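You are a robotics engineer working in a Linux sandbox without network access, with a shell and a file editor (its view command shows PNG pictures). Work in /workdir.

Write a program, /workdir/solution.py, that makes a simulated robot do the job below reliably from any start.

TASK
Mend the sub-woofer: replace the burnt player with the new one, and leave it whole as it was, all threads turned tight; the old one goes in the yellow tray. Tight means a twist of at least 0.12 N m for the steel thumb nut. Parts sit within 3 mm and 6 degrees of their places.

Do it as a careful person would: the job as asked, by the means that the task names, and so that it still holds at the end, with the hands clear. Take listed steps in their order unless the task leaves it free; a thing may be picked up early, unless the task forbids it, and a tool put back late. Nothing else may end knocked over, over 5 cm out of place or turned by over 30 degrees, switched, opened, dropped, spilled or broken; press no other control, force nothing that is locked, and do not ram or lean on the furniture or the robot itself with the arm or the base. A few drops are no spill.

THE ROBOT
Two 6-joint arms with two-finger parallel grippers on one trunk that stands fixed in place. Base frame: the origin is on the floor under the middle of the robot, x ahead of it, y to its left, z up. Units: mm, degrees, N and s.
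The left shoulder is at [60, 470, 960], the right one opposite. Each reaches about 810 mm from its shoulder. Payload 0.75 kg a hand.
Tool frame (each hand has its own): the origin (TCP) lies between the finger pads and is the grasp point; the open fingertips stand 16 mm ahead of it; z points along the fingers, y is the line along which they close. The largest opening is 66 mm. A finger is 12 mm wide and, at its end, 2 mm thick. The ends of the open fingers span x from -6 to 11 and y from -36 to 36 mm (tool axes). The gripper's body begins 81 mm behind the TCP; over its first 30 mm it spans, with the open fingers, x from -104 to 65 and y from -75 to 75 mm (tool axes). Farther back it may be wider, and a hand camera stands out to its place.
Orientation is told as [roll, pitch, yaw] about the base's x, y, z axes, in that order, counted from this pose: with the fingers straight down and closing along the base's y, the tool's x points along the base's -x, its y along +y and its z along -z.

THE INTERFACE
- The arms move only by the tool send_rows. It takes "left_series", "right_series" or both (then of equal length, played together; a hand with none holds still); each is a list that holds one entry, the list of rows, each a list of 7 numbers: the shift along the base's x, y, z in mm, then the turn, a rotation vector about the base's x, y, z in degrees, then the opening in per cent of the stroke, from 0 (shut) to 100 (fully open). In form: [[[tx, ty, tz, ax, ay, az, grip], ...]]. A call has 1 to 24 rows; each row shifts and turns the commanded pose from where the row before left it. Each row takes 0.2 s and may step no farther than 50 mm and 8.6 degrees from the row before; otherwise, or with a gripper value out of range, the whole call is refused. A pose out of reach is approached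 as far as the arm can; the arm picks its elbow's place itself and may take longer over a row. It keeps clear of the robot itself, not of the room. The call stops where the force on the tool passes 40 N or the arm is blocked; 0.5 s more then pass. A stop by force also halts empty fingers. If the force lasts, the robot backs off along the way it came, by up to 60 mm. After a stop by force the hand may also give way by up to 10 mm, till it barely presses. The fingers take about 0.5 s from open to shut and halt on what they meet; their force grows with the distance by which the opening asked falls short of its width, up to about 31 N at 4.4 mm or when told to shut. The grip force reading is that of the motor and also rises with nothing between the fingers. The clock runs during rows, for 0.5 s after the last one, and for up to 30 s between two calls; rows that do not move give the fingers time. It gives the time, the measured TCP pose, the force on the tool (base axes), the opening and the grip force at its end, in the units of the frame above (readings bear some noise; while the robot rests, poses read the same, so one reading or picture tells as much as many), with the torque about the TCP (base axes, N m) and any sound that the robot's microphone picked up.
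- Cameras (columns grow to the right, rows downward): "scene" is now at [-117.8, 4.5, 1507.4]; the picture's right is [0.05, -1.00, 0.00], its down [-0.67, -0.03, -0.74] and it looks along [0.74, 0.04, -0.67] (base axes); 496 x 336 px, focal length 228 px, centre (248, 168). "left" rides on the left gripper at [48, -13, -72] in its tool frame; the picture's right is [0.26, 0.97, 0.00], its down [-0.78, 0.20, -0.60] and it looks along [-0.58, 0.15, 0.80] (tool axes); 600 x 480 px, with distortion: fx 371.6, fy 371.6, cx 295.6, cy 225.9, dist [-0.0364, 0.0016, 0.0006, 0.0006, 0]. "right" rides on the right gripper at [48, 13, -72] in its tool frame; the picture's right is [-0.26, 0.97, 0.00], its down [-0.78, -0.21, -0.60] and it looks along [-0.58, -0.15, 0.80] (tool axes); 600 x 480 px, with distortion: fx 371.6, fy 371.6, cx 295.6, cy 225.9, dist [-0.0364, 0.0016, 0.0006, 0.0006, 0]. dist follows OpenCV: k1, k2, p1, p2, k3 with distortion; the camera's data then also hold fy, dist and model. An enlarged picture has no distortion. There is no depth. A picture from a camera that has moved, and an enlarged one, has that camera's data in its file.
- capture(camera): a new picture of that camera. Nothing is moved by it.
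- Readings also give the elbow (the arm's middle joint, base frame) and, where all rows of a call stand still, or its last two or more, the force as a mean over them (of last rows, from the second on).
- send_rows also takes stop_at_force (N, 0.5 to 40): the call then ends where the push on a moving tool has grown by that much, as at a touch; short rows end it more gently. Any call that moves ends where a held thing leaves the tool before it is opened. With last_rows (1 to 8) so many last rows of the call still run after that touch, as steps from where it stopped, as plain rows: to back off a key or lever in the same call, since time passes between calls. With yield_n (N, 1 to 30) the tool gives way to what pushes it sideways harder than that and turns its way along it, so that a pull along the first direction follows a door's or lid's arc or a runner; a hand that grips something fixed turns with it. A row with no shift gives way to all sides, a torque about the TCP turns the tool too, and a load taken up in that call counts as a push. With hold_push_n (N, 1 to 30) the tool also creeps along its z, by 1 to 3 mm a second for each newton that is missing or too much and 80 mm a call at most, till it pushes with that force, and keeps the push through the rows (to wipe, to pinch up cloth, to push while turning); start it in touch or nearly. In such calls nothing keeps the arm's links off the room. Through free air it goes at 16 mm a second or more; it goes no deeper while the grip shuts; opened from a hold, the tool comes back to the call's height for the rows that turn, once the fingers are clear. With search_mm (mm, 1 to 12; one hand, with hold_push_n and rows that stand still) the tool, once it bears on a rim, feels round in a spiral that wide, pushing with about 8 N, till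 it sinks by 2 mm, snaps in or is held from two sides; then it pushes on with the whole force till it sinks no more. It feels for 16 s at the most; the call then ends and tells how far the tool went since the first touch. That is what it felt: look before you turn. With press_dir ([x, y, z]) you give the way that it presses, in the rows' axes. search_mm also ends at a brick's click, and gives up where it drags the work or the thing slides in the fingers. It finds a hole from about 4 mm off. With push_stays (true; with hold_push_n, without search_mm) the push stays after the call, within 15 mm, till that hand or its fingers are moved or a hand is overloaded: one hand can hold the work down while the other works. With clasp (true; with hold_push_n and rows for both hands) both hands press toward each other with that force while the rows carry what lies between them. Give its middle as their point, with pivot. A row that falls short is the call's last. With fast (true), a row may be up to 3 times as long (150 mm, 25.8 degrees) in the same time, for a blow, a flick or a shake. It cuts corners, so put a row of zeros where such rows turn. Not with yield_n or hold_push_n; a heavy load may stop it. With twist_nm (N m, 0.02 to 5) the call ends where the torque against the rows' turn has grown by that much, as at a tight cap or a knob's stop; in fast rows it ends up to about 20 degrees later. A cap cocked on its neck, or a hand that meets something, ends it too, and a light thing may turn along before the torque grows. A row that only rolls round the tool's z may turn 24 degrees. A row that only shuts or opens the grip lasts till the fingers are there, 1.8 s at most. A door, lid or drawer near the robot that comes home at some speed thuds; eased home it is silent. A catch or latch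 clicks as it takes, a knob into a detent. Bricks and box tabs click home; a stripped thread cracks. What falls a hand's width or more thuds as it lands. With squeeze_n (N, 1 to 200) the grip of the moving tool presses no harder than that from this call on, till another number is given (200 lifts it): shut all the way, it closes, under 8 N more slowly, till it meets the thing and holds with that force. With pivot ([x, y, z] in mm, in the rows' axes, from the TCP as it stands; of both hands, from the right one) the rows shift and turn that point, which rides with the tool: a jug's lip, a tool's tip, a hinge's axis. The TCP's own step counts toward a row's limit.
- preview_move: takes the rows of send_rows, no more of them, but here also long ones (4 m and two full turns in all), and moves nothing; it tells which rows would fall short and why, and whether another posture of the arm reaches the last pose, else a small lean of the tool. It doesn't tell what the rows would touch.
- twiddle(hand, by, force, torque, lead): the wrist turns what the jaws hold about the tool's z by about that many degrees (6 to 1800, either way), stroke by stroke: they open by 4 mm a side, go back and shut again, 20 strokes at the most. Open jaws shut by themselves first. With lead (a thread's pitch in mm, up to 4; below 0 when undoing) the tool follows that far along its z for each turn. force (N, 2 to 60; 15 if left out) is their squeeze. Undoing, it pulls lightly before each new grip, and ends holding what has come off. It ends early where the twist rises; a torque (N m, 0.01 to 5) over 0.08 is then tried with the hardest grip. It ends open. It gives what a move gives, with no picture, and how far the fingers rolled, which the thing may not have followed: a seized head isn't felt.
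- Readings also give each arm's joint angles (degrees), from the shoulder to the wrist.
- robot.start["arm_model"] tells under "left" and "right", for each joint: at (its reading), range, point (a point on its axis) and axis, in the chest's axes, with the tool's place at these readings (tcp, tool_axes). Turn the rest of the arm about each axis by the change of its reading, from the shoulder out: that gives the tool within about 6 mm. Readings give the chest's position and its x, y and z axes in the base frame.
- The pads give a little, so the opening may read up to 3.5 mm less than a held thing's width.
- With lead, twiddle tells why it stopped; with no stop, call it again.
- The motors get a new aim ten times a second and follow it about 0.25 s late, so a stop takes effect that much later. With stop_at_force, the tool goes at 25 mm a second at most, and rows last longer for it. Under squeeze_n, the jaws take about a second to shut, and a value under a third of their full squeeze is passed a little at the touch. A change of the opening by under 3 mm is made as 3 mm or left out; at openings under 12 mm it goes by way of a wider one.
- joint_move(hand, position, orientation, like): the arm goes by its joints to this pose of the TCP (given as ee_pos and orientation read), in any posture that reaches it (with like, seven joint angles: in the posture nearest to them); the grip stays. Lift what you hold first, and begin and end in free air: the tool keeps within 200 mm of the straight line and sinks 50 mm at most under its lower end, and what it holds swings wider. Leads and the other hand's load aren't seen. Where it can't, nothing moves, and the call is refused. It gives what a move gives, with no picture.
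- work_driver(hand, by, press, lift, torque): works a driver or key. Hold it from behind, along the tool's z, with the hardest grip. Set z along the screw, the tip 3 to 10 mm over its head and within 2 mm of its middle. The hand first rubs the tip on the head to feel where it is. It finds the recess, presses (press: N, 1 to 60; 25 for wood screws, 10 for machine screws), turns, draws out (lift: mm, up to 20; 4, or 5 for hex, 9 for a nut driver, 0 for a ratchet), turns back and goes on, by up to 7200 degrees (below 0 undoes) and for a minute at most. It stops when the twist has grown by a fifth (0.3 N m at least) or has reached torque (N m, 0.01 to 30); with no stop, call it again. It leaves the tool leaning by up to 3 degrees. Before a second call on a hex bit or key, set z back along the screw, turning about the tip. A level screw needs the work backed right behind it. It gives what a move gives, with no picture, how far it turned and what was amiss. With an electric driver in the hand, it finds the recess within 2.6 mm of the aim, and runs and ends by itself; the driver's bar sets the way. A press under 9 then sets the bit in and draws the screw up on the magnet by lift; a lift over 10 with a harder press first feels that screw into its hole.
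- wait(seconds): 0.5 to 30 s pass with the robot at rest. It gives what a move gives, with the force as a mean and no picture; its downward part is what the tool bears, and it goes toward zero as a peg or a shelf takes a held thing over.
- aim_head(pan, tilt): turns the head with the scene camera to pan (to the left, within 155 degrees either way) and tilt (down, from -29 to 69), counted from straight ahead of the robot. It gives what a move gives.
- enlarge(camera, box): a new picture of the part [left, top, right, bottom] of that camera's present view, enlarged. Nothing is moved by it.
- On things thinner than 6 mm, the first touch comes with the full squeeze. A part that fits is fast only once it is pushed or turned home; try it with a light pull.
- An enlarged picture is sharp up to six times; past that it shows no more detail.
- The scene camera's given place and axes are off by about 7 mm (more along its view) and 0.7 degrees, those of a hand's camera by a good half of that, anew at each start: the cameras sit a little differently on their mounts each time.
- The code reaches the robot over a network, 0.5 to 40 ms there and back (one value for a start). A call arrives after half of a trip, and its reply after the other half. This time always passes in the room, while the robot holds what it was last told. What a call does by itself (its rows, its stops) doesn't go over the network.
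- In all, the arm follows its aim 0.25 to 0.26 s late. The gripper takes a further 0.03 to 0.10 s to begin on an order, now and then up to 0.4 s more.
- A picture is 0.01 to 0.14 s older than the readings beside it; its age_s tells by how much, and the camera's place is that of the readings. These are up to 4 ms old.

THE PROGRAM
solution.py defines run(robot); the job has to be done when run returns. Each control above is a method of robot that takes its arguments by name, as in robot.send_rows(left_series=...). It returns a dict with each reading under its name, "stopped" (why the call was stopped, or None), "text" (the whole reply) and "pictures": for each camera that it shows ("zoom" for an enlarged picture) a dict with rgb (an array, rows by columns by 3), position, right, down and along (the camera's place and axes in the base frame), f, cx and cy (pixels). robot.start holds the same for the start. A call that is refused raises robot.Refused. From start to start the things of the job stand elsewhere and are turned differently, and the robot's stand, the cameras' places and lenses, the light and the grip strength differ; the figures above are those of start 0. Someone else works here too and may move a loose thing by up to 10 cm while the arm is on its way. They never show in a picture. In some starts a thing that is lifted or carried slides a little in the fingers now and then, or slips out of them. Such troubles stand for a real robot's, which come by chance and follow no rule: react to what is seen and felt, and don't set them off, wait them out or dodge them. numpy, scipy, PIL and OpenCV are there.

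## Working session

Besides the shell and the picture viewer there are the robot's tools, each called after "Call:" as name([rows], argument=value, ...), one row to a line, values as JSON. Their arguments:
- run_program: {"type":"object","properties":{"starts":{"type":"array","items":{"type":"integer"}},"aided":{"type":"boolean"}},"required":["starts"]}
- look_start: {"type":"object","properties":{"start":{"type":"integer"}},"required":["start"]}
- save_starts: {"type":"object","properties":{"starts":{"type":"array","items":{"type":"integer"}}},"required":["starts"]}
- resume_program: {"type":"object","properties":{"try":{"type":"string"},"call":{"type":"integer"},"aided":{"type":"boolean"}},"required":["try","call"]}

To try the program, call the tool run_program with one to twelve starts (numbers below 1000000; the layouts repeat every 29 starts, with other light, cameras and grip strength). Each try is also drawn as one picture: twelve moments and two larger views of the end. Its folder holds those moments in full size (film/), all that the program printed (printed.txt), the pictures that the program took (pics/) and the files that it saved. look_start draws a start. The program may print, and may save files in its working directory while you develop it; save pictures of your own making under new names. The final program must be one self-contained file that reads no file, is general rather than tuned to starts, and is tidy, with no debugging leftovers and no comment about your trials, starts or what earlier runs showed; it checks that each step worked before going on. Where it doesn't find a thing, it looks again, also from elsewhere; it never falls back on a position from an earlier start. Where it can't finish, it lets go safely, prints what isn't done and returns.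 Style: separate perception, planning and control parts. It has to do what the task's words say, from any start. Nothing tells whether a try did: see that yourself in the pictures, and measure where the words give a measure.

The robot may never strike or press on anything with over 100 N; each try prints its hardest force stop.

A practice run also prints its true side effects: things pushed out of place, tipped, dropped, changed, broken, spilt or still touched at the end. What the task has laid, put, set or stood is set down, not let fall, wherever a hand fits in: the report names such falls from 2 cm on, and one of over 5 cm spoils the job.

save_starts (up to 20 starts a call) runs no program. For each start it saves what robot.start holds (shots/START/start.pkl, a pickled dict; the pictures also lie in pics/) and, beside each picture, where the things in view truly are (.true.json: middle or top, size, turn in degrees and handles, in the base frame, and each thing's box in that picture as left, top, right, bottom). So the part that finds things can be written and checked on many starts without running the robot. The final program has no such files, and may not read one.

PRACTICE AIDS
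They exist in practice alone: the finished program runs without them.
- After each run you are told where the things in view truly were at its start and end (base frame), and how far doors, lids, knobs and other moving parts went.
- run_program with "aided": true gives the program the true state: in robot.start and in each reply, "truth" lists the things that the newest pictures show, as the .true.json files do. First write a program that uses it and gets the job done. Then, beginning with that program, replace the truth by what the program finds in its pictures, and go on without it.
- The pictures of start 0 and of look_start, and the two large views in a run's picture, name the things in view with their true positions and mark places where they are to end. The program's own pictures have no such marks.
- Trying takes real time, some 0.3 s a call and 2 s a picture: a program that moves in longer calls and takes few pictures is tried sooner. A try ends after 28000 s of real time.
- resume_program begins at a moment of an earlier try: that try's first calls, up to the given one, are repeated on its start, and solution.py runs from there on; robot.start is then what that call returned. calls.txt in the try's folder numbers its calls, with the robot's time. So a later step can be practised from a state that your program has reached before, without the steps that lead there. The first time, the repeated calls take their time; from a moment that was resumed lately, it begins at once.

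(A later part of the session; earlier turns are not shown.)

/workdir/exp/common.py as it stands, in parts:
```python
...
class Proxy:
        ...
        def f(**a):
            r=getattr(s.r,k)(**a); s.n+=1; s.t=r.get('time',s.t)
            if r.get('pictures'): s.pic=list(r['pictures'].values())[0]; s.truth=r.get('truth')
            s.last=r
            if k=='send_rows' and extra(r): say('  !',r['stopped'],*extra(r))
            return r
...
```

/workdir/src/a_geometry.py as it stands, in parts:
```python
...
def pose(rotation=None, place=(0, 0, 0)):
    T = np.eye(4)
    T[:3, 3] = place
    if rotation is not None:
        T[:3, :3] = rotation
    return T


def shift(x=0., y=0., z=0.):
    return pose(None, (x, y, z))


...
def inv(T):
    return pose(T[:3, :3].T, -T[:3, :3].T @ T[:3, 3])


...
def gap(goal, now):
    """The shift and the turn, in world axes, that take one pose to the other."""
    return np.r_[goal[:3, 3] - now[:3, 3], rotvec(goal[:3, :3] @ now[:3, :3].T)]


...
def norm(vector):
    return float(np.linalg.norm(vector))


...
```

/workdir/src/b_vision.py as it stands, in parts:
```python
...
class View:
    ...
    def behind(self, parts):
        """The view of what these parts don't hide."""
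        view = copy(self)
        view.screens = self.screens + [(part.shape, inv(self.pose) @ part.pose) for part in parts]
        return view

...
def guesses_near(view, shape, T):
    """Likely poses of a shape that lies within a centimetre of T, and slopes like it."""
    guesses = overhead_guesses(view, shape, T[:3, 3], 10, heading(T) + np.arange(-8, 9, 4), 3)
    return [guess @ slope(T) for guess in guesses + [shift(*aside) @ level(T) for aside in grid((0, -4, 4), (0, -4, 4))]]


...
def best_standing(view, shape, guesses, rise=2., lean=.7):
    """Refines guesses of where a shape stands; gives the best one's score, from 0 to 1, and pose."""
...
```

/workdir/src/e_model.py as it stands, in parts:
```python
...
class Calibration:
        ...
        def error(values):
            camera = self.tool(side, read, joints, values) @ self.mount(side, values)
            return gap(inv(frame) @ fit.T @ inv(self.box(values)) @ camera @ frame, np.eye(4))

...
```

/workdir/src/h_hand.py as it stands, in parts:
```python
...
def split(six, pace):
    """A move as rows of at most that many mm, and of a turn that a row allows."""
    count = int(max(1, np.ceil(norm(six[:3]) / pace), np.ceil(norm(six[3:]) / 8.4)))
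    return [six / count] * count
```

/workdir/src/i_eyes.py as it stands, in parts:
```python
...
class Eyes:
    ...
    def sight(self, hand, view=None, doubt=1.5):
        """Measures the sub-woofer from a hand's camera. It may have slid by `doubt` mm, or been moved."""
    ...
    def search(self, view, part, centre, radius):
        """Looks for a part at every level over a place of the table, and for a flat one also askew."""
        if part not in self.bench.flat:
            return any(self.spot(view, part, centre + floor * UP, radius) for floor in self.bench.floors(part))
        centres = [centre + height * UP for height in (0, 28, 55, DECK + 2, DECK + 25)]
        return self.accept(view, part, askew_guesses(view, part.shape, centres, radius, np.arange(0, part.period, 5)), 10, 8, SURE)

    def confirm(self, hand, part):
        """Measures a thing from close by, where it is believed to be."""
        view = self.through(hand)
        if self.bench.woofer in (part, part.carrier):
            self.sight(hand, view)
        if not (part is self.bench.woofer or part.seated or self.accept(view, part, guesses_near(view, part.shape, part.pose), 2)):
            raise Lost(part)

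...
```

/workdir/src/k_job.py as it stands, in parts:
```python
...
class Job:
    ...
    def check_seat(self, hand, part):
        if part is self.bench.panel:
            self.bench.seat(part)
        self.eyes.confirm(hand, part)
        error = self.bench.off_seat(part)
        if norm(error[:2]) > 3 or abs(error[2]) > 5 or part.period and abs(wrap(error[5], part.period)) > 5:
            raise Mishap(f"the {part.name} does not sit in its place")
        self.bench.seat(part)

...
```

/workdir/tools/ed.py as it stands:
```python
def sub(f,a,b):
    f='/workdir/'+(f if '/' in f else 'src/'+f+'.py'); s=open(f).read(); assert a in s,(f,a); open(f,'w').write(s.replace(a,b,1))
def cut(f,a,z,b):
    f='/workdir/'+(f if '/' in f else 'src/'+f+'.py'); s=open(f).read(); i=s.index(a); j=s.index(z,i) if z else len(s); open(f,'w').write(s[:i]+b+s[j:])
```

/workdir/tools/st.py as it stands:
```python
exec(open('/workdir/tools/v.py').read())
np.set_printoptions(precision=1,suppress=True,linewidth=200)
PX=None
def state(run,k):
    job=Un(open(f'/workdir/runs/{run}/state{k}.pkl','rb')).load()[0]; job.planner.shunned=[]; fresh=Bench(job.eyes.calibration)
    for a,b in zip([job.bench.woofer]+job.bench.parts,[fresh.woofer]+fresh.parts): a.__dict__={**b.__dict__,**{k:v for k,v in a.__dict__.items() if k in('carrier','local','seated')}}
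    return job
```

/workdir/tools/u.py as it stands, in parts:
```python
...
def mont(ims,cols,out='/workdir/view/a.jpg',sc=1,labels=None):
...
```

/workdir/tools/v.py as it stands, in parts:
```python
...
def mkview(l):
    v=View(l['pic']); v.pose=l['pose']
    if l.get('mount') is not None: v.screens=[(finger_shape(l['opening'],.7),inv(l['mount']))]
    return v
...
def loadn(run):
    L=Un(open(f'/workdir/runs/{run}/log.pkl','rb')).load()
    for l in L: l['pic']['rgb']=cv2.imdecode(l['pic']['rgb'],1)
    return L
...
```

View /workdir/view/a.jpg

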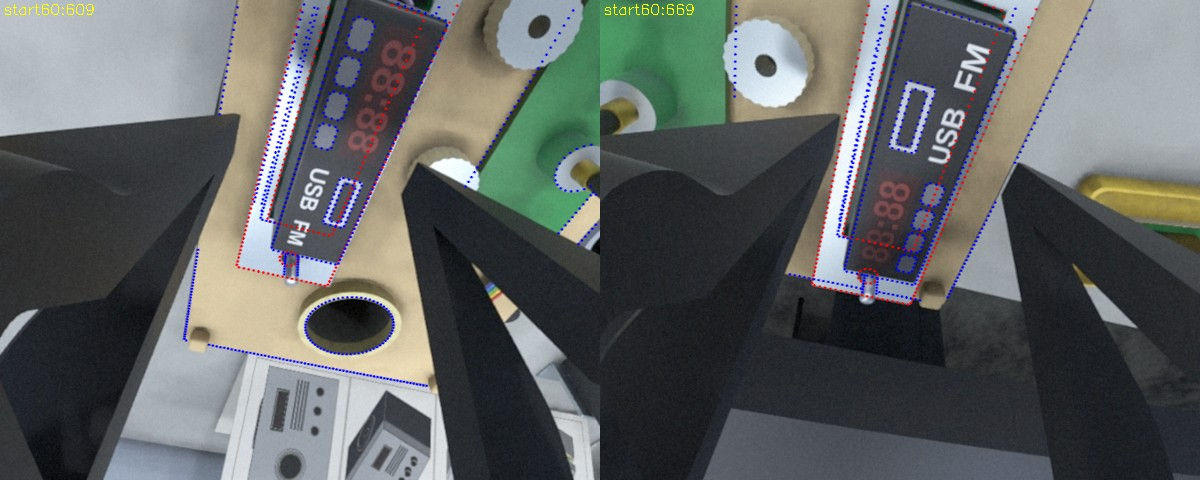

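```bash
cd /workdir && sed -n '/def behind/,/^$/p' src/b_vision.py; cat > /tmp/t.py <<'EOF'
exec(open('/workdir/tools/st.py').read())
import re
for r in ['052_start60','051_start63','052_start62','052_start77']+[f.split('/')[-2] for f in glob.glob('/workdir/runs/051*/full.txt') if re.search(r'seat (clamp frame \[ 2.5|new player \[ 2.2)',open(f).read())]:
  L=loadn(r)
  for k,nm in((11,'frame'),(10,'new')):
    j=state(r,k); b=j.bench; p=getattr(b,nm)
    n=int([l for l in open(f'/workdir/runs/{r}/full.txt') if 'seat '+p.name in l][0].split()[0])
    l=[l for l in L if l['n']==n][0]; v=mkview(l)
    box=v.pose@l['fits'][0][1]; seat=box@p.seat; out=[]
    for mask,rise in((0,2),(1,2),(1,.5)):
        v=mkview(l)
        if mask and nm=='frame': v.screens.append((b.new.shape,inv(v.pose)@box@b.new.seat))
        s,T=best_standing(v,p.shape,guesses_near(v,p.shape,shift(z=-.7)@seat),rise); out+=[round(s,2),gap(T,seat)[:3]]
    print(r,nm,*out)
L=loadn('052_start80'); S=[l for l in L if l['tag'] in('18:left','18:load')][:4]
mont([gam(mkview(l).rgb,.6)[120:440,100:500] for l in S[1:3]],2,sc=1.5)
EOF
python3 /tmp/t.py
```

```text
    def behind(self, parts):
        """The view of what these parts don't hide."""
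        view = copy(self)
        view.screens = self.screens + [(part.shape, inv(self.pose) @ part.pose) for part in parts]
        return view

052_start60 frame 0.58 [ 3.6 -0.1 -3.1] 0.72 [ 2.5 -0.2 -2.9] 0.71 [ 2.4 -0.3 -2.5]
052_start60 new 0.7 [-0.8 -0.5 -1.1] 0.7 [-0.8 -0.5 -1.1] 0.7 [-0.9 -0.5 -1. ]
051_start63 frame 0.65 [-0.1 -0.3 -1. ] 0.73 [ 3.1  0.  -3.6] 0.76 [-0.1 -0.3 -0.9]
051_start63 new 0.65 [-1.6 -0.3 -0.6] 0.65 [-1.6 -0.3 -0.6] 0.65 [-1.6 -0.3 -0.6]
052_start62 frame 0.66 [ 0.7 -0.4 -1.7] 0.78 [ 0.7 -0.4 -1.7] 0.78 [ 0.6 -0.4 -1.5]
052_start62 new 0.69 [-0.1 -0.  -0.6] 0.69 [-0.1 -0.  -0.6] 0.69 [-0.1 -0.  -0.6]
052_start77 frame 0.62 [-0.5  0.1 -1.9] 0.74 [-0.5  0.1 -1.9] 0.74 [-0.5  0.1 -1.8]
052_start77 new 0.71 [ 0.2 -0.5 -1.2] 0.71 [ 0.2 -0.5 -1.2] 0.7 [ 0.2 -0.5 -1.1]
051_start72 frame 0.64 [ 2.6  0.1 -2.2] 0.76 [ 0.6 -0.2 -1.5] 0.76 [ 0.5 -0.2 -1.4]
051_start72 new 0.7 [ 0.2 -0.4 -1.4] 0.7 [ 0.2 -0.4 -1.4] 0.71 [ 0.2 -0.4 -1.2]
051_start71 frame 0.65 [ 0.2 -0.  -1.4] 0.77 [ 0.2 -0.  -1.3] 0.77 [ 0.1 -0.  -1.2]
051_start71 new 0.59 [2.4 0.5 2.4] 0.59 [2.4 0.5 2.4] 0.62 [0.7 0.3 0.6]
```

View /workdir/view/a.jpg

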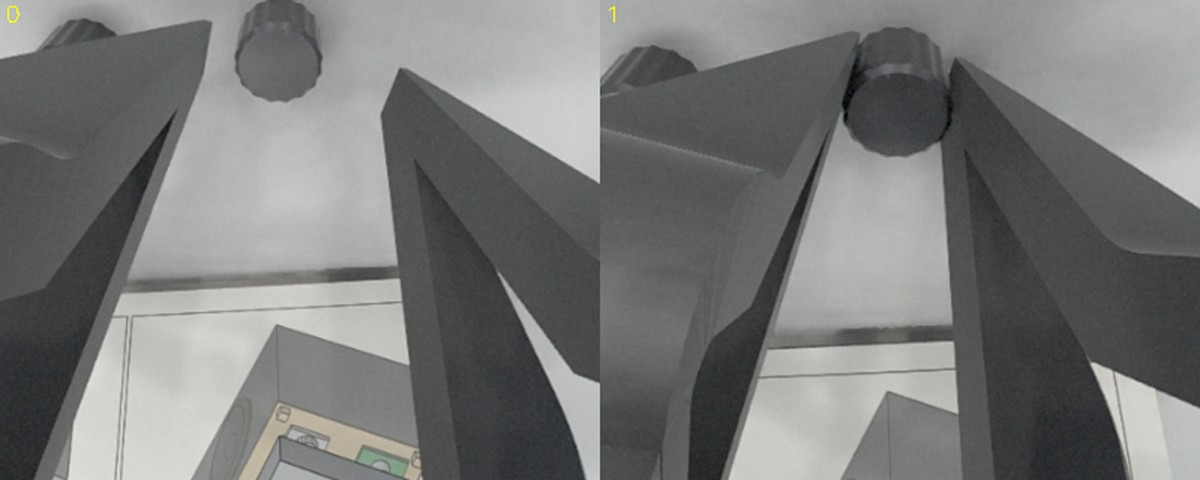

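```bash
cd /workdir && cat > /tmp/e.py <<'EOF'
exec(open('/workdir/tools/ed.py').read())
sub('i_eyes','''            self.sight(hand, view)
        if not (part is self.bench.woofer''','''            view = self.sight(hand, view).behind(player for player in (self.bench.old, self.bench.new) if player.seated)
        if not (part is self.bench.woofer''')
sub('k_job','''        if norm(error[:2]) > 3 or abs(error[2]) > 5 or''','''        aside = norm(error[:2]) - abs(error[2]) / 2  # a slanting view mixes up height and place
        if aside > 2.5 or abs(error[2]) > 5 or''')
EOF
python3 /tmp/e.py; grep -h "seat knob" runs/05[12]_*/full.txt | sed 's/.*\[//; s/\]//' | awk '{a=sqrt($1*$1+$2*$2)-sqrt($3*$3)/2; print a}' | sort -g | tail -4; for f in runs/04[2-79]_*/full.txt runs/05[0-2]_*/full.txt; do awk -v f=$(echo $f | cut -d/ -f2) '/STEP/{s=$4} /MISHAP.*(send|lift).\]/ && /not where/{print f,"s" s,$1,$6,$7,$(NF-2),$(NF-1); g=1; next} g&&/see .*\[/{ $1="";$2=""; print "     ",$0; g=0}' $f; done | cut -c1-140; ls -d runs/04[2-79]_* runs/05[0-2]_* | wc -l
```

```text
0.161577
0.198683
0.206226
0.206226
044_start12 s11 533 clamp frame ['come_down', 'follow',
        see clamp frame 0.48 [ 33.8 -169.6 -119.1 33. ]
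044_start16 s15 1010 face panel ['come_down', 'follow',
044_start7 s11 553 clamp frame ['come_down', 'follow',
        see clamp frame 0.76 [ -0.1 -0.1 -119. 0.1]
044_start7 s15 1055 face panel ['come_down', 'follow',
        see face panel 0.83 [ 7.8 8. -105.3 7.6]
047_start11 s5 283 face panel ['come_down', 'follow',
        see face panel 0.84 [ 13.3 14.9 -106. -14.9]
047_start11 s5 309 face panel ['come_down', 'follow',
        see face panel 0.84 [ 1.6 0.7 -118.8 -2.9]
047_start11 s15 1027 face panel ['rise', 'follow',
        see face panel 0.82 [ 2.2 0.4 -23.5 0. ]
047_start16 s5 277 face panel ['come_down', 'follow',
047_start19 s8 412 clamp frame ['come_down', 'follow',
        see clamp frame 0.53 [ 9.1 -39. -71.4 26.3]
047_start3 s8 399 clamp frame ['come_down', 'follow',
        see clamp frame 0.67 [ 5.2 -10.2 -149.6 -2.2]
050_start31 s8 454 clamp frame ['offer', 'travel',
        see clamp frame 0.84 [ 0.4 -0.1 -67.3 0.4] tilt [3.2 3. ] box [ 37.4 -6.5 119. ]
050_start33 s11 517 clamp frame ['offer', 'travel',
        see clamp frame 0.63 [ 4.9 2.3 -44.1 2.5] tilt [-47.5 3.2] box [ 20.3 -17.2 127.5]
050_start39 s11 527 clamp frame ['offer', 'travel',
        see clamp frame 0.83 [ 0.1 2.8 -54.7 -8.3] tilt [3.7 2.8] box [ 31.2 -11.9 117.8]
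050_start41 s8 484 clamp frame ['offer', 'travel',
        see clamp frame 0.85 [ 0.4 -0.1 -68.6 0.3] tilt [3.4 3. ] box [ 38.3 -8.4 118.4]
050_start43 s8 464 clamp frame ['offer', 'travel',
        see clamp frame 0.67 [ 1.9 4.6 -50.3 -2.3] tilt [0. 0.] box [ 3.8 -20.6 132.8]
050_start45 s8 453 clamp frame ['offer', 'travel',
        see clamp frame 0.80 [ 3.3 25.8 -67.3 11. ] tilt [0. 0.] box [ 15.6 10.6 118.6]
050_start45 s11 585 clamp frame ['offer', 'travel',
        see clamp frame 0.80 [ 0.6 32.4 -53. 7. ] tilt [-8. -2.3] box [ 27.6 16.5 120.8]
050_start50 s11 519 clamp frame ['offer', 'travel',
        see clamp frame 0.76 [ 2. 2.4 -55.1 -11.8] tilt [9.8 4.5] box [ 51.7 -10.3 116.1]
051_start59 s15 1161 face panel ['come_down', 'follow',
        see face panel 0.83 [ -1. -3.4 -38.7 0.1] tilt [0. 0.] box [ -1.6 0.5 110.7]
051_start70 s1 71 new player ['come_down', 'follow',
        see new player 0.63 [ -2.5 -109.7 -119. -5.5]
71
```

```bash
cd /workdir; cat src/a_geometry.py src/b_vision.py
```

```text
import re
from contextlib import contextmanager, suppress
from copy import copy

import cv2
import numpy as np
from scipy.spatial import cKDTree
from scipy.spatial.transform import Rotation

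# ======================================================================================
# Geometry: poses are 4 x 4 matrices, lengths are in mm and angles in degrees
# ======================================================================================

UP = np.array([0., 0., 1.])
FINGERS_DOWN = np.diag([-1., 1., -1.])


def pose(rotation=None, place=(0, 0, 0)):
    T = np.eye(4)
    T[:3, 3] = place
    if rotation is not None:
        T[:3, :3] = rotation
    return T


def shift(x=0., y=0., z=0.):
    return pose(None, (x, y, z))


def turn(vector):
    return cv2.Rodrigues(np.radians(np.asarray(vector, float)))[0]


def spin(angle):
    return pose(turn(angle * UP))


def motion(six):
    return pose(turn(six[3:6]), six[:3])


def inv(T):
    return pose(T[:3, :3].T, -T[:3, :3].T @ T[:3, 3])


def apply(T, points):
    return np.asarray(points, float) @ T[:3, :3].T + T[:3, 3]


def rotvec(T):
    return Rotation.from_matrix(T[:3, :3]).as_rotvec(degrees=True)


def gap(goal, now):
    """The shift and the turn, in world axes, that take one pose to the other."""
    return np.r_[goal[:3, 3] - now[:3, 3], rotvec(goal[:3, :3] @ now[:3, :3].T)]


def moved(T, six):
    """The pose shifted, and turned about its own origin, in world axes."""
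    return pose(turn(six[3:]) @ T[:3, :3], T[:3, 3] + six[:3])


def norm(vector):
    return float(np.linalg.norm(vector))


def unit(vectors):
    vectors = np.asarray(vectors, float)
    return vectors / np.maximum(np.linalg.norm(vectors, axis=-1, keepdims=True), 1e-9)


def wrap(angle, period=360.):
    return (angle + period / 2) % period - period / 2


def heading(T):
    return float(np.degrees(np.arctan2(T[1, 0], T[0, 0])))


def tilt(T):
    return float(np.degrees(np.arccos(np.clip(T[2, 2], -1, 1))))


def level(T):
    return shift(*T[:3, 3]) @ spin(heading(T))


def slope(T):
    """What a pose has beyond its place and heading; a slight tilt counts as none."""
    return inv(level(T)) @ T if tilt(T) > 3 else np.eye(4)


def grid(*axes):
    return np.stack(np.meshgrid(*axes, indexing="ij"), -1).reshape(-1, len(axes)).astype(float)


def ring(radius, count):
    angles = np.linspace(0, 2 * np.pi, count, endpoint=False)
    return radius * np.c_[np.cos(angles), np.sin(angles)]


# ======================================================================================
# Perception: fitting edge models to pictures
# ======================================================================================

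class View:
    """A picture with its camera. `read` is the camera's pose as told, `pose` as believed."""

    def __init__(self, picture):
        self.rgb = np.ascontiguousarray(picture["rgb"], np.uint8)
        self.height, self.width = self.rgb.shape[:2]
        self.focal = np.array([picture["f"], picture.get("fy", picture["f"])], float)
        self.centre = np.array([picture["cx"], picture["cy"]], float) - .5
        self.dist = np.array(picture.get("dist", np.zeros(5)), float)
        axes = np.column_stack([picture["right"], picture["down"], picture["along"]])
        self.read = pose(Rotation.from_matrix(axes).as_matrix(), picture["position"])
        self.pose = self.read
        self.screens = []  # (shape, pose in the camera) of things that hide others
        self.gradients = gradients(self.rgb, .8)
        self.white = float(np.percentile(self.rgb[::4, ::4].max(-1), 85))

    def project(self, points):
        """Pixels of points that are given in the camera's frame."""
        flat = points[..., :2] / np.maximum(points[..., 2:], 1.)
        x, y = flat[..., 0], flat[..., 1]
        r2 = np.minimum(x * x + y * y, 3.)
        k1, k2, p1, p2, k3 = self.dist
        k = 1 + r2 * (k1 + r2 * (k2 + r2 * k3))
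        return np.stack([x * k + 2 * p1 * x * y + p2 * (r2 + 2 * x * x),
                         y * k + p1 * (r2 + 2 * y * y) + 2 * p2 * x * y], -1) * self.focal + self.centre

    def pixels(self, points):
        """Pixels of points that are given in the world."""
        return self.project(apply(inv(self.pose), points))

    def rays(self, pixels):
        matrix = np.array([[self.focal[0], 0, self.centre[0]], [0, self.focal[1], self.centre[1]], [0, 0, 1]])
        flat = cv2.undistortPoints(np.asarray(pixels, float).reshape(-1, 1, 2), matrix, self.dist)
        return unit(np.c_[flat.reshape(-1, 2), np.ones(len(flat))])

    def inside(self, pixels, border=3):
        return (pixels > border).all(-1) & (pixels < np.array([self.width, self.height]) - 1 - border).all(-1)

    def screened(self, points):
        """Which points (camera frame) lie behind a known thing."""
        hidden = np.zeros(len(points), bool)
        for shape, T in self.screens:
            back = inv(T)
            hidden |= shape.hides(apply(back, points), back[:3, 3])
        return hidden

    def behind(self, parts):
        """The view of what these parts don't hide."""
        view = copy(self)
        view.screens = self.screens + [(part.shape, inv(self.pose) @ part.pose) for part in parts]
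        return view

    def silhouettes(self):
        """The view with no edges but those between dark things and bright ones."""
        view = copy(self)
        view.gradients = gradients(np.clip(self.rgb, .42 * self.white, .6 * self.white), .8)
        return view

    def overhead(self, xs, ys, level):
        """A level plane as seen from above (rows by ys, columns by xs), and where it is in sight."""
        x, y = np.meshgrid(xs, ys)
        points = apply(inv(self.pose), np.dstack([x, y, np.full(x.shape, level)]))
        pixels = self.project(points).astype(np.float32)
        crowding = (xs[1] - xs[0]) * self.focal[0] / max(np.median(points[..., 2]), 50)
        source = cv2.GaussianBlur(self.rgb, (0, 0), max(.4 * crowding, .3))
        sparse = points[::3, ::3]
        screened = self.screened(sparse.reshape(-1, 3)).reshape(sparse.shape[:2]).astype(np.uint8)
        screened = cv2.resize(cv2.dilate(screened, np.ones((3, 3))), x.shape[::-1]) > 0
        return (cv2.remap(source, pixels, None, cv2.INTER_LINEAR, borderMode=cv2.BORDER_REPLICATE),
                self.inside(pixels) & (points[..., 2] > 15) & ~screened)


DARK, GREY, YELLOW, GREEN = range(4)


def colours(rgb, white):
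    """How much, from 0 to 1, pixels are of each of the colours above."""
    red, green, blue = np.moveaxis(np.asarray(rgb, np.float32) + 1, -1, 0)
    most, least = np.maximum(np.maximum(red, green), blue), np.minimum(np.minimum(red, green), blue)
    return np.clip([(.84 - most / white) / .22, np.minimum((most / white - .32) / .25, (least / most - .74) / .08),
                    ((np.minimum(red, green) - blue) / most - .2) / .1,
                    (1 - np.maximum(red, blue) / green - .05) / .1], 0, 1)


def gradients(rgb, blur):
    smooth = cv2.GaussianBlur(rgb.astype(np.float32), (0, 0), blur)
    return cv2.Sobel(smooth, -1, 1, 0, scale=1 / 8), cv2.Sobel(smooth, -1, 0, 1, scale=1 / 8)


def edge_maps(rgb, cell):
    """Coarse maps of edge strength: 16 by the way to the bright side, then 8 for either side."""
    gx, gy = gradients(rgb, 1.1)
    channel = (gx * gx + gy * gy).argmax(-1)[..., None]
    gx, gy = (np.take_along_axis(g, channel, -1)[..., 0] for g in (gx, gy))
    power, angle = gx * gx + gy * gy, np.arctan2(gy, gx)
    maps = []
    for sector in range(16):
        along = np.maximum(np.cos(angle - np.float32(sector * np.pi / 8)), 0)
        strength = cv2.dilate(power / (power + 16) * along ** 8, np.ones((cell | 1, cell | 1)))
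        maps.append(cv2.GaussianBlur(strength, (0, 0), .6 * cell)[::cell, ::cell])
    return np.array(maps + [np.maximum(maps[k], maps[k + 8]) for k in range(8)])


class Shape:
    """A rigid thing: sampled edges, spots of known colour, and the solids that can hide them.

    An edge's sign is +1 where the inside of an outline is the brighter side, -1 where it is
    the darker one, and 0 where that depends on the light or the background."""

    def __init__(self, step):
        self.step = step
        self.points, self.tangents, self.signs = np.zeros((0, 3)), np.zeros((0, 3)), np.zeros(0)
        self.spots, self.tints = np.zeros((0, 3)), np.zeros(0, int)
        self.hulls, self.posts, self.flanks, self.corners, self.bores = [], [], [], [], []

    def _add(self, points, tangents, sign):
        self.points = np.r_[self.points, points]
        self.tangents = np.r_[self.tangents, tangents]
        self.signs = np.r_[self.signs, np.broadcast_to(sign, len(points))]

    def line(self, start, end, sign=0):
        start, end = np.array(start, float), np.array(end, float)
        count = max(1, int(norm(end - start) / self.step))
        self._add(start + np.outer((np.arange(count) + .5) / count, end - start),
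                  np.tile(unit(end - start), (count, 1)), sign)

    def rect(self, x0, x1, y0, y1, z, sign=0):
        corners = [(x0, y0, z), (x1, y0, z), (x1, y1, z), (x0, y1, z)]
        for k in range(4):
            self.line(corners[k - 1], corners[k], sign)

    def circle(self, x, y, z, radius, sign=0):
        cos, sin = ring(1, max(12, int(2 * np.pi * radius / self.step))).T
        self._add(np.c_[x + radius * cos, y + radius * sin, z + 0 * cos], np.c_[-sin, cos, 0 * cos], sign)

    def paint(self, tint, places, z):
        self.spots = np.r_[self.spots, np.c_[places, np.full(len(places), z)]]
        self.tints = np.r_[self.tints, [tint] * len(places)]

    def hull(self, normals, offsets):
        """A convex solid: all points p with normals @ p <= offsets."""
        self.hulls.append((np.array(normals, float), np.array(offsets, float) - .15))

    def block(self, x0, x1, y0, y1, z0, z1):
        self.hull(np.r_[np.eye(3), -np.eye(3)], [x1, y1, z1, -x0, -y0, -z0])
        self.corners.append(grid((x0, x1), (y0, y1), (z0, z1)))

    def post(self, x, y, z0, z1, radius, sign=None):
        """An upright cylinder; given a sign, its two flanks count as edges."""
        self.posts.append((x, y, z0 + .15, z1 - .15, radius - .15))
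        self.corners.append(np.array([(x + dx, y + dy, z) for dx, dy in ring(radius, 12) for z in (z0, z1)]))
        if sign is not None:
            self.flanks.append((x, y, z0, z1, radius, sign))

    def bore(self, x, y, z0, z1, radius):
        """An upright round hollow in the solids that is open at the top."""
        self.bores.append((x, y, z0, z1, radius))

    def join(self, other, place):
        x, y, z = place
        self._add(other.points + place, other.tangents, other.signs)
        self.corners += [corners + place for corners in other.corners]
        self.hulls += [(normals, offsets + normals @ place) for normals, offsets in other.hulls]
        self.posts += [tuple(np.add(post, (x, y, z, z, 0))) for post in other.posts]
        self.flanks += [tuple(np.add(flank, (x, y, z, z, 0, 0))) for flank in other.flanks]
        return self

    def hides(self, points, eye):
        way = eye - points + 1e-7
        hidden = np.zeros(len(points), bool)
        for normals, offsets in self.hulls:
            speed = way @ normals.T
            when = (offsets - points @ normals.T) / speed
            hidden |= np.where(speed < 0, when, 0).max(1, initial=0) < np.where(speed > 0, when, 1).min(1, initial=1)
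        for x, y, z0, z1, radius in self.posts:
            off = points[:, :2] - (x, y)
            a, b = (way[:, :2] ** 2).sum(1), (off * way[:, :2]).sum(1)
            root = np.sqrt(np.maximum(b * b - a * ((off * off).sum(1) - radius ** 2), 0))
            low, high = (z0 - points[:, 2]) / way[:, 2], (z1 - points[:, 2]) / way[:, 2]
            enter = np.maximum(np.maximum((-b - root) / a, np.minimum(low, high)), 0)
            hidden |= enter < np.minimum(np.minimum((-b + root) / a, np.maximum(low, high)), 1)
        for x, y, z0, z1, radius in self.bores:
            off = points[:, :2] - (x, y)
            ends = np.linalg.norm([off, off + way[:, :2] * (z1 - points[:, 2:]) / way[:, 2:]], axis=2)
            hidden &= (points[:, 2] < z0) | (ends.max(0) > radius)
        return hidden

    def edges(self, eye):
        """Points, tangents and signs of the edges that can be seen from the eye."""
        points, tangents, signs = [self.points], [self.tangents], [self.signs]
        for x, y, z0, z1, radius, sign in self.flanks:
            away = eye[:2] - (x, y)
            if norm(away) < 1.3 * radius:
                continue
            count = max(2, int(1.5 * (z1 - z0) / self.step))
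            heights = z0 + (z1 - z0) * (np.arange(count) + .5) / count
            for side in (-1, 1):
                angle = np.arctan2(away[1], away[0]) + side * np.arccos(radius / norm(away))
                points.append(np.outer(heights, UP) + (x + radius * np.cos(angle), y + radius * np.sin(angle), 0))
                tangents.append(np.tile(side * UP, (count, 1)))
                signs.append(np.full(count, sign))
        points, tangents, signs = map(np.concatenate, (points, tangents, signs))
        free = ~self.hides(points, eye)
        return points[free], tangents[free], signs[free]


class Fit:
    """A shape's pose in a camera, with how much of its outline the picture bears out."""

    def __init__(self, T, weights, covariance):
        self.T, self.covariance = T, covariance
        self.support, self.count = float(np.sum(weights)), len(weights)
        self.merit = self.support / (self.count + 10)


def outline(view, shape, T):
    """The visible edge points of a shape at T: places in the camera, pixels, normals, signs."""
    points, tangents, signs = shape.edges(inv(T)[:3, 3])
    points, tangents = apply(T, points), tangents @ T[:3, :3].T
    pixels = view.project(points)
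    along = unit(view.project(points + .1 * tangents) - pixels)
    keep = (points[:, 2] > 15) & view.inside(pixels) & ~view.screened(points)
    return points[keep], pixels[keep], np.c_[along[:, 1], -along[:, 0]][keep], signs[keep]


def nearest_edges(view, pixels, normals, signs, width):
    """For each edge point: how far along its normal the picture's edge lies, and a weight."""
    span, step = np.ceil(2.5 * width) + 1, .5 if width < 3 else 1.
    offsets = np.arange(-span, span + .1, step)
    at = (pixels[:, None] + offsets[None, :, None] * normals[:, None]).astype(np.float32)
    gx, gy = (cv2.remap(g, at[..., 0], at[..., 1], cv2.INTER_CUBIC) for g in view.gradients)
    nx, ny = normals[:, 0, None, None], normals[:, 1, None, None]
    across = gx * nx + gy * ny
    size = np.sqrt((across ** 2).mean(-1))
    parallel = np.sqrt(((gy * nx - gx * ny) ** 2).mean(-1)) < .5 * size + .5
    valid = (parallel & (across.sum(-1) * signs[:, None] >= 0))[:, 1:-1]
    before, here, after = size[:, :-2], size[:, 1:-1], size[:, 2:]
    peak = valid & (here > before) & (here >= after) & (here > 1.5)
    distance = offsets[1:-1] + step * np.clip(
        .5 * (before - after) / np.minimum(before - 2 * here + after, -1e-6), -.5, .5)
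    weight = peak * here ** 2 / (here ** 2 + 12.) * np.exp(-.5 * (distance / width) ** 2)
    best = np.arange(len(pixels)), (weight * np.sqrt(here)).argmax(1)
    return distance[best], weight[best]


def refine(view, shape, prior, frame, spread, start=None, widths=(6, 4, 3, 2, 1.5, 1, 1, 1)):
    """Fits a shape's pose in the camera. `spread` is the doubt about the prior pose: three
    shifts and three turns along the axes of `frame`, which is given in the camera too."""
    T = prior if start is None else start
    stiffness, back = np.asarray(spread, float) ** -2, inv(frame)
    for width in widths:
        points, pixels, normals, signs = outline(view, shape, T)
        if len(points) < 8:
            return Fit(T, [], np.diag(1 / stiffness))
        distance, weight = nearest_edges(view, pixels, normals, signs, width)
        change = back @ T @ inv(prior) @ frame
        state = gap(change, np.eye(4))
        rates = np.stack([((view.project(points + .05 * frame[:3, k]) - pixels) * normals).sum(1) / .05
                          for k in range(3)], 1)
        jacobian = np.c_[rates, np.radians(np.cross(apply(back, points) - state[:3], rates))]
        trust = weight / (.35 * width ** 2 * max(1, weight.sum() / 60))
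        information = jacobian.T @ (jacobian * trust[:, None]) + np.diag(stiffness)
        step = np.linalg.solve(information, jacobian.T @ (trust * distance) - stiffness * state)
        T = frame @ moved(change, step) @ back @ prior
    return Fit(T, weight, np.linalg.inv(information))


def sectors(normals, signs):
    """The index into View.edge_maps for each edge point."""
    normals = normals * np.where(signs < 0, -1, 1)[..., None]
    sector = np.round(np.arctan2(normals[..., 1], normals[..., 0]) * 8 / np.pi).astype(int) % 16
    return np.where(signs == 0, 16 + sector % 8, sector)


def thinned(count, most):
    return np.linspace(0, count - 1, min(count, most)).astype(int)


def swivel_guesses(view, shape, T, reach, rolls=(-5, 0, 5), keep=8, cell=3):
    """Poses of a shape that suit the picture if the camera looks up to `reach` pixels astray."""
    _, pixels, normals, signs = outline(view, shape, T)
    if len(pixels) < 8:
        return []
    some = thinned(len(pixels), 300)
    pixels, normals, signs = pixels[some], normals[some], signs[some]
    cells, spare = int(reach / cell) + 1, 30
    maps = np.pad(edge_maps(view.rgb, cell), [(0, 0)] + [(cells + spare,) * 2] * 2, constant_values=.15)
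    middle, peaks = pixels.mean(0), []
    for roll in rolls:
        R = turn(roll * UP)[:2, :2]
        corners = np.round(((pixels - middle) @ R.T + middle) / cell).astype(int) + spare
        score = sum(maps[k, y:y + 2 * cells + 1, x:x + 2 * cells + 1]
                    for k, (x, y) in zip(sectors(normals @ R.T, signs), corners))
        peaks += [(score[y, x], roll, (x - cells) * cell, (y - cells) * cell)
                  for y, x in np.argwhere(score >= cv2.dilate(score, np.ones((5, 5))))]
    guesses = []
    for _, roll, dx, dy in sorted(peaks, reverse=True)[:keep]:
        old, new = view.rays([middle, middle + (dx, dy)])
        guesses.append(pose(turn(np.degrees(np.cross(old, new))) @ turn(roll * old)) @ T)
    return guesses


def colour_match(view, shape, T):
    """How well the picture bears out the colours of a shape at T: the worst of them counts."""
    points = apply(T, shape.spots)
    pixels = view.project(points)
    seen = view.inside(pixels) & ~view.screened(points) & ~shape.hides(shape.spots, inv(T)[:3, 3])
    if not seen.any():
        return 1.
    found = colours([cv2.getRectSubPix(view.rgb, (3, 3), tuple(map(float, pixel))).mean((0, 1))
                     for pixel in pixels[seen]], view.white)
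    tints = shape.tints[seen]
    return min(1., min(float(found[tint, tints == tint].mean()) for tint in set(tints)) / .7)


class Stencil:
    """The edges and colours of a shape's upper face, to be slid over a picture as seen from above."""

    def __init__(self, view, shape, centre, radius, cell=3):
        face = max(np.unique(shape.points[:, 2]), key=lambda z: np.sum(np.abs(shape.points[:, 2] - z) < 1))
        some = np.flatnonzero(np.abs(shape.points[:, 2] - face) < 5)
        some, painted = some[thinned(len(some), 140)], np.abs(shape.spots[:, 2] - face) < 20
        self.marks = np.r_[shape.points[some], shape.spots[painted]]
        self.tangents, self.signs, self.tints = shape.tangents[some], shape.signs[some], shape.tints[painted]
        self.weights = np.r_[np.full(len(some), 1 / len(some)), np.full(painted.sum(), .6 / max(painted.sum(), 1))]
        self.eye, self.face = view.pose[:3, 3] - centre, face

        extent = np.linalg.norm(self.marks[:, :2], axis=1).max()
        self.size = max(extent / 24, 1.2)  # of a cell, in mm
        self.cells, self.spare = int(radius / self.size) + 1, int(1.4 * extent / self.size)
        steps = np.arange(-(self.cells + self.spare) * cell, (self.cells + self.spare) * cell + 1) * self.size / cell
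        rgb, seen = view.overhead(centre[0] + steps, centre[1] + steps, centre[2] + face)
        maps = np.r_[edge_maps(rgb, cell), colours(cv2.blur(rgb, (cell, cell))[::cell, ::cell], view.white)]
        maps[:, ~seen[::cell, ::cell]] = .15
        self.windows = np.lib.stride_tricks.sliding_window_view(maps.astype(np.float32), (2 * self.cells + 1,) * 2, (1, 2))

    def flattened(self, points):
        """Where the camera sees points on the level of the face."""
        return self.eye + (points - self.eye) * (self.face - self.eye[2]) / (points[:, 2:] - self.eye[2])

    def scores(self, R):
        """How well the shape, turned by R, suits each place."""
        marks, count = self.flattened(self.marks @ R.T), len(self.signs)
        along = self.flattened((self.marks[:count] + self.tangents) @ R.T) - marks[:count]
        layers = np.r_[sectors(along[:, 1::-1] * (-1, 1), self.signs), 24 + self.tints]
        x, y = np.clip(np.round(marks[:, :2] / self.size).astype(int) + self.spare, 0, 2 * self.spare).T
        return np.tensordot(self.weights.astype(np.float32), self.windows[layers, y, x], 1)

    def place(self, cell):
        return np.r_[(np.array(cell[::-1]) - self.cells) * self.size, 0]


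def overhead_guesses(view, shape, centre, radius, headings, keep=10):
    """Likely poses of a shape that stands on a level surface near the centre."""
    stencil = Stencil(view, shape, centre, radius)
    scores = np.array([stencil.scores(turn(angle * UP)) for angle in headings])
    best = scores.max(0)
    peaks = sorted(np.argwhere(best >= cv2.dilate(best, np.ones((7, 7)))), key=lambda at: -best[tuple(at)])
    return [shift(*centre + stencil.place((y, x))) @ spin(headings[scores[:, y, x].argmax()]) for y, x in peaks[:keep]]


def guesses_near(view, shape, T):
    """Likely poses of a shape that lies within a centimetre of T, and slopes like it."""
    guesses = overhead_guesses(view, shape, T[:3, 3], 10, heading(T) + np.arange(-8, 9, 4), 3)
    return [guess @ slope(T) for guess in guesses + [shift(*aside) @ level(T) for aside in grid((0, -4, 4), (0, -4, 4))]]


def askew_guesses(view, shape, centres, radius, headings, keep=150):
    """Likely poses of a flat shape that lies askew near one of the centres."""
    found = []
    for centre in centres:
        stencil = Stencil(view, shape, centre, radius)
        for roll, pitch in grid(np.arange(-60, 61, 15), np.arange(-30, 31, 15)):
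            peaks = []
            for R in Rotation.from_euler("xyz", grid([roll], [pitch], headings), degrees=True).as_matrix():
                if R[:, 2] @ unit(stencil.eye) > .45:
                    scores = stencil.scores(R)
                    peaks.append((scores.max(), stencil, R, centre + stencil.place(divmod(scores.argmax(), len(scores)))))
            found += sorted(peaks, key=lambda peak: -peak[0])[:2]
    guesses = []
    for _, stencil, R, place in sorted(found, key=lambda peak: -peak[0])[:keep]:
        seen, T = apply(inv(view.pose), place + stencil.flattened(stencil.marks @ R.T)), inv(view.pose) @ pose(R, place)
        rotation, place = cv2.solvePnPRefineLM(stencil.marks, seen[:, :2] / seen[:, 2:], np.eye(3), None,
                                               np.radians(rotvec(T)), T[:3, 3].copy())
        guesses.append(view.pose @ pose(turn(np.degrees(rotation.ravel())), place.ravel()))
    return guesses


def best_standing(view, shape, guesses, rise=2., lean=.7):
    """Refines guesses of where a shape stands; gives the best one's score, from 0 to 1, and pose."""
    best, back = (0., None), inv(view.pose)
    for guess in guesses:
        fit = refine(view, shape, back @ guess, back @ shift(*guess[:3, 3]), (10, 10, rise, lean, lean, 10),
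                     widths=(4, 3, 2, 1.5, 1, 1))
        score = fit.support / (fit.count + .1 * len(shape.points)) * colour_match(view, shape, fit.T)
        if score > best[0]:
            best = score, view.pose @ fit.T
    return best


def fit_fingers(views, shapes, told):
    """Fits the tool's pose in its camera to the fingers at several openings; gives a score and the pose."""
    def fit_all(views, T, widths):
        merits = []
        for view, shape in zip(views, shapes):
            fit = refine(view, shape, told, np.eye(4), (4, 4, 4, .4, .4, .4), T, widths)
            T, widths, merits = fit.T, widths[-3:], merits + [fit.merit]
        return np.mean(merits), T

    plain = [view.silhouettes() for view in views]
    score, T = max((fit_all(plain, told @ shift(*start), (12, 8, 6, 4, 3, 2, 1.5, 1.5))
                    for start in grid(*[(0, -6, 6)] * 3)), key=lambda found: found[0])
    return score, fit_all(views, T, (1.5, 1, 1, 1))[1]
```

```bash
cd /workdir && sed -n '1,/def frame_shape/p' src/c_shapes.py; cat src/e_model.py src/f_ground.py
```

```text
# ======================================================================================
# Perception: what the things look like. Each has its origin in the middle of its underside
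# and its x along its length; in the sub-woofer, x points to the bass port.
# ======================================================================================

TIP = 16.  # from the TCP to the fingertips
DECK, TUBE_TOP, PANEL_TOP = 110., 116.5, 142.  # the board under the face panel, the port's tube in it, and that panel
SHAFTS = [(-76., 38.), (-40., 38.), (-4., 38.)]
STUDS = [(-83., -38.), (23., -38.)]
CRADLE = (-30., -38.)
PORT = (62., 0.)
TRAY_FLOOR = 4.
THREAD_PITCH, THREAD_LENGTH = .8, 5.2


def finger_shape(opening, grown=0.):
    shape = Shape(.8)
    for side in (-1, 1):
        y = opening / 2 - .09
        front, rear, outer = np.array([[7.2, side * y, TIP], [-2.6, side * y, TIP - .19], [7.2, side * (y + 2.06), TIP]])
        for start, end in ((rear, rear + 40 * np.array([-.358, side * .1, -1])), (front, rear),
                           (outer + 30 * np.array([.202, side * .438, -1]), outer)):
            inset = .5 * unit(end - start)
            shape.line(start + inset, end - inset, -side)
        normals = np.array([[0, 0, 1], [1, 0, .202], [-1, 0, .358], [0, -side, -.1], [0, side, .438], [0, 0, -1]])
        shape.hull(normals, (normals * [front, front, rear, front, outer, -80 * UP]).sum(1) + grown)
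        y0, y1 = sorted((side * (y + 4), side * (y + 30)))
        shape.block(0, 28, y0, y1, -70, -36)
    return shape


def cabinet_shape():
    shape = Shape(2.)
    shape.rect(-104.6, 104.6, -74.6, 74.6, DECK)
    shape.block(-104.5, 104.5, -74.5, 74.5, 0, DECK)
    shape.block(-50, 50, -83, -74.5, 10, 100)
    shape.rect(-90.1, 13.4, 15.6, 61.8, 111.3, -1)
    shape.circle(*PORT, TUBE_TOP, 20.4, -1)
    shape.post(*PORT, DECK, TUBE_TOP, 24)
    for x, y in SHAFTS:
        shape.circle(x, y, 125.8, 8, 1)
        shape.post(x, y, DECK, 125.8, 8)
        shape.post(x, y, 135, 153, 3, -1)
    for x, y in STUDS:
        shape.post(x, y, 112, 133, 2.4, 0)
    for x, y in grid((-97, 97), (-67, 67)):
        shape.block(x - 4.5, x + 4.5, y - 4.5, y + 4.5, DECK, 117.5)
    ribs = Shape(2.)
    for x, y, dx, dy in ((0, 17.1, 42, 1.5), (0, -17.1, 42, 1.5), (44.15, 0, 1.5, 15), (-44.15, 0, 1.5, 15)):
        ribs.rect(x - dx, x + dx, y - dy, y + dy, 0, -1)
        ribs.block(x - dx, x + dx, y - dy, y + dy, 0, 4)
    return shape.join(ribs, (*CRADLE, DECK))


def panel_shape():
    shape = Shape(2.5)
    shape.rect(-105, 105, -75, 75, 32)
    shape.block(-105, 105, -75, 75, -1, 32)
    for y in (12, 5, -2, -9):
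        shape.rect(-90, 0, y - 2.5, y, 32, -1)
    shape.rect(-67.5, 7.5, -50.5, -25.5, 32, -1)
    for x, y in SHAFTS:
        shape.circle(x, y, 32, 5, -1)
    shape.circle(*PORT, 40, 29)
    shape.circle(*PORT, 40, 24.9)
    shape.circle(*PORT, 30.1, 21.5, -1)
    shape.post(*PORT, 32, 40, 29)
    shape.bore(*PORT, 30, 40, 24.9)
    shape.paint(GREY, grid((-97, 20, 97), (-65, 20, 65)), 32)
    return shape


def knob_shape():
    shape = Shape(1.2)
    shape.circle(0, 0, 15, 8)
    shape.circle(0, 0, 13.7, 8.9)
    shape.circle(0, 0, 0, 8.9, -1)
    shape.post(0, 0, 0, 13.7, 8.9, -1)
    shape.post(0, 0, 13.7, 15, 8)
    shape.paint(DARK, ring(5.5, 8), 15)
    return shape


def nut_shape():
    shape = Shape(1.)
    shape.circle(0, 0, 12, 10.6)
    shape.circle(0, 0, 3, 10.6)
    shape.circle(0, 0, 12, 2.75)
    shape.post(0, 0, 0, 12, 10.6)
    shape.paint(GREY, ring(6.5, 8), 12)
    return shape


def frame_shape():
# ======================================================================================
# Estimation: where the hands truly are
# ======================================================================================

class Kinematics:
    """One arm as its motors read it. Joint vectors leave out the seventh, fixed joint."""
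    MOVING = [0, 1, 3, 4, 5, 6]

    def __init__(self, start, side):
        model = start["arm_model"][side]
        chest = pose(np.array(start["chest axes"], float).T, start["chest position"])
        self.home = np.array(model["at"])[self.MOVING]
        self.limits = np.array(model["range"])[self.MOVING]
        self.axes = unit(np.array(model["axis"])[self.MOVING] @ chest[:3, :3].T)
        self.points = apply(chest, np.array(model["point"])[self.MOVING])
        self.tool = chest @ pose(Rotation.from_matrix(np.array(model["tool_axes"]).T).as_matrix(), model["tcp"])
        self.shoulder, elbow, wrist = self.points[[1, 2, 4]]
        self.hand_length = norm(self.tool[:3, 3] - wrist)
        self.full_reach = norm(elbow - self.shoulder) + norm(wrist - elbow)

    def chain(self, joints):
        """The tool's pose, and each joint's axis and a point on it."""
        T, axes, points = np.eye(4), [], []
        for axis, point, angle in zip(self.axes, self.points, joints - self.home):
            axes.append(T[:3, :3] @ axis)
            points.append(apply(T, point))
            R = turn(axis * angle)
            T = T @ pose(R, point - R @ point)
        return T @ self.tool, np.array(axes), np.array(points)

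    def jacobian(self, joints):
        tool, axes, points = self.chain(joints)
        return np.r_[np.radians(np.cross(axes, tool[:3, 3] - points)).T, axes.T]

    def solve(self, goal, joints):
        for _ in range(40):
            error = gap(goal, self.chain(joints)[0])
            if norm(error) < .01:
                break
            J = self.jacobian(joints)
            step = np.linalg.solve(J.T @ J + 1e-3 * np.eye(6), J.T @ error)
            joints = joints + step / max(1, np.abs(step).max() / 12)
        return joints

    def wrist(self, tool):
        return tool[..., :3, 3] - self.hand_length * tool[..., :3, 2]

    def slack(self, tool):
        """How much farther from the shoulder the wrist could still go."""
        return self.full_reach - np.linalg.norm(self.wrist(tool) - self.shoulder, axis=-1)

    def bend(self, tool):
        """The angle between forearm and hand. Near zero, the hand can only lean in the arm's own plane."""
        way = self.wrist(tool) - self.shoulder
        reach = np.linalg.norm(way, axis=-1, keepdims=True)
        pitch = np.arcsin(way[..., 2:] / reach) - np.arccos(np.minimum(reach / self.full_reach, 1))
        forearm = np.cos(pitch) * self.outward(self.wrist(tool)) + np.sin(pitch) * UP
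        return np.degrees(np.arccos(np.clip((forearm * tool[..., :3, 2]).sum(-1), -1, 1)))

    def outward(self, place):
        return unit((place - self.shoulder) * (1, 1, 0))

    def bearing(self, place):
        away = place - self.shoulder
        return np.degrees(np.arctan2(away[..., 1], away[..., 0]))

    def roll(self, tool):
        """How far the hand is turned about its fingers from facing straight outward."""
        R = tool[..., :3, :3] @ FINGERS_DOWN
        yaw = np.degrees(np.arctan2(R[..., 1, 0] - R[..., 0, 1], R[..., 0, 0] + R[..., 1, 1]))
        return wrap(yaw - self.bearing(tool[..., :3, 3]))


class Calibration:
    """A Kalman filter over both arms' errors and the sub-woofer's place, fed by the hand cameras.

    For each arm: six joint offsets, three sags under gravity, the foot's and the camera's mount.
    For the sub-woofer: x, y, z and heading."""
    ARM_SPREAD = np.r_[1.2, 1, 1.2, 3, 3, 3, .5, .5, .5, 1.5, 1.5, 2, .2, .2, .1, .4, .4, .4, .15, .15, .15]
    NOISE = np.r_[.25, .25, .25, .07, .07, .07]

    def __init__(self, arms, box):
        size = len(self.ARM_SPREAD)
        self.arms = arms
        self.part = {"left": slice(0, size), "right": slice(size, 2 * size)}
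        self.state = np.r_[np.zeros(2 * size), box[:3, 3], heading(box)]
        self.covariance = np.diag(np.r_[self.ARM_SPREAD, self.ARM_SPREAD, 15, 15, 15, 3] ** 2)
        self.mounts = {}

    def box(self, state=None):
        x, y, z, angle = (self.state if state is None else state)[-4:]
        return shift(x, y, z) @ spin(angle)

    def move_box(self, box):
        self.state[[-4, -3, -1]] = *box[:2, 3], heading(box)
        self.doubt_box(10, 5)

    def doubt_box(self, distance, angle):
        self.covariance[-4:, -4:] += np.diag(np.square([distance, distance, 0, angle]))

    def tool(self, side, read, joints, state=None):
        """The true pose of a tool that reads as given."""
        errors, arm = (self.state if state is None else state)[self.part[side]], self.arms[side]
        plain, axes, points = arm.chain(joints)
        hand_middle = apply(plain, (0, 0, -100))
        lever = np.einsum("ij,ij->i", np.cross(hand_middle - points, -UP), axes)
        offsets = errors[:6].copy()
        offsets[1:5] += errors[[6, 7, 8, 8]] * lever[1:5] / (500, 300, 100, 100)
        foot = shift(*arm.shoulder)
        return foot @ motion(errors[9:15]) @ inv(foot) @ arm.chain(joints + offsets)[0] @ inv(plain) @ read

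    def mount(self, side, state=None):
        return motion((self.state if state is None else state)[self.part[side]][15:]) @ self.mounts[side]

    def innovation(self, side, read, joints, fit, frame, state):
        """How the seen box differs from the expected one, the slope of that, and its covariance."""
        def error(values):
            camera = self.tool(side, read, joints, values) @ self.mount(side, values)
            return gap(inv(frame) @ fit.T @ inv(self.box(values)) @ camera @ frame, np.eye(4))

        residual, rates = error(state), np.zeros((6, len(state)))
        for k in np.r_[np.arange(len(state))[self.part[side]], -4:0]:
            nudged = state.copy()
            nudged[k] += .01
            rates[:, k] = (residual - error(nudged)) / .01
        return residual, rates, rates @ self.covariance @ rates.T + fit.covariance + np.diag(self.NOISE ** 2)

    def surprise(self, *sighting):
        residual, _, covariance = self.innovation(*sighting, self.state)
        return float(np.sqrt(residual @ np.linalg.solve(covariance, residual)))

    def learn(self, *sighting):
        state = self.state
        for _ in range(2):
            residual, rates, covariance = self.innovation(*sighting, state)
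            gain = self.covariance @ rates.T @ np.linalg.inv(covariance)
            state = self.state + gain @ (residual + rates @ (state - self.state))
        self.state = state
        self.covariance -= gain @ covariance @ gain.T


# ======================================================================================
# Perception: the table
# ======================================================================================

MAP_X, MAP_Y, MAP_CELL = (100, 800), (-640, 640), 2.
LOW, TALL = 12., 120.  # heights given to what is beside the bare table, and to what stands on it


def map_cells(points):
    cells = np.round((points[..., :2] - (MAP_X[0], MAP_Y[0])) / MAP_CELL)
    return np.clip(cells, 0, np.r_[np.diff(MAP_X), np.diff(MAP_Y)] / MAP_CELL - 1).astype(np.int32)


def disc(radius):
    return cv2.getStructuringElement(cv2.MORPH_ELLIPSE, (2 * int(radius / MAP_CELL) + 1,) * 2)


def cleaned(mask, gaps, specks):
    """The mask with gaps filled and specks removed, each up to that radius."""
    filled = cv2.morphologyEx(mask.astype(np.uint8), cv2.MORPH_CLOSE, disc(gaps))
    return cv2.morphologyEx(filled, cv2.MORPH_OPEN, disc(specks))


def ground_map(view, things, table):
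    """A map that is 0 on bare table. What the known things hide is taken to be bare."""
    rgb, seen = view.overhead(np.arange(*MAP_X, MAP_CELL), np.arange(*MAP_Y, MAP_CELL), table)
    eye, known = view.pose[:3, 3], np.zeros(seen.shape, np.uint8)
    for thing in things:
        corners = apply(thing.pose, np.concatenate(thing.shape.corners))
        behind = eye + (corners - eye) * (eye[2] - table) / (eye[2] - corners[:, 2:])
        cv2.fillConvexPoly(known, cv2.convexHull(map_cells(behind)), 1)
    known = cv2.dilate(known, disc(16))

    shades = np.log(cv2.GaussianBlur(rgb.astype(np.float32), (0, 0), 1) + 10)
    plain = seen & (np.hypot(*gradients(shades, .6)).max(-1) < .025) & (known == 0)
    beside = plain & (cv2.dilate(known, disc(30)) > 0)
    unlike = shades - np.median(shades[beside], 0)
    alike = seen & (np.ptp(unlike, axis=-1) < .07) & (np.abs(unlike.mean(-1)) < .45)
    _, labels = cv2.connectedComponents(cleaned(plain & alike | known, 2, 18))
    bare = (labels == np.bincount(labels[labels > 0]).argmax()).astype(np.uint8)

    top = cv2.fillConvexPoly(np.zeros_like(bare), cv2.convexHull(cv2.findNonZero(bare)), 1)
    soft = np.abs(shades - cv2.GaussianBlur(shades, (0, 0), 2)).max(-1) < .04
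    shadows = top & cv2.dilate(known, disc(60)) & soft & seen
    bare = cleaned(bare | shadows, 2, 18)
    flat = bare | cleaned(alike, 8, 40)
    standing = cleaned(np.maximum.accumulate(flat, axis=0) - flat, 0, 16)
    return np.select([bare > 0, standing > 0], [0, TALL], LOW).astype(np.float32)
```

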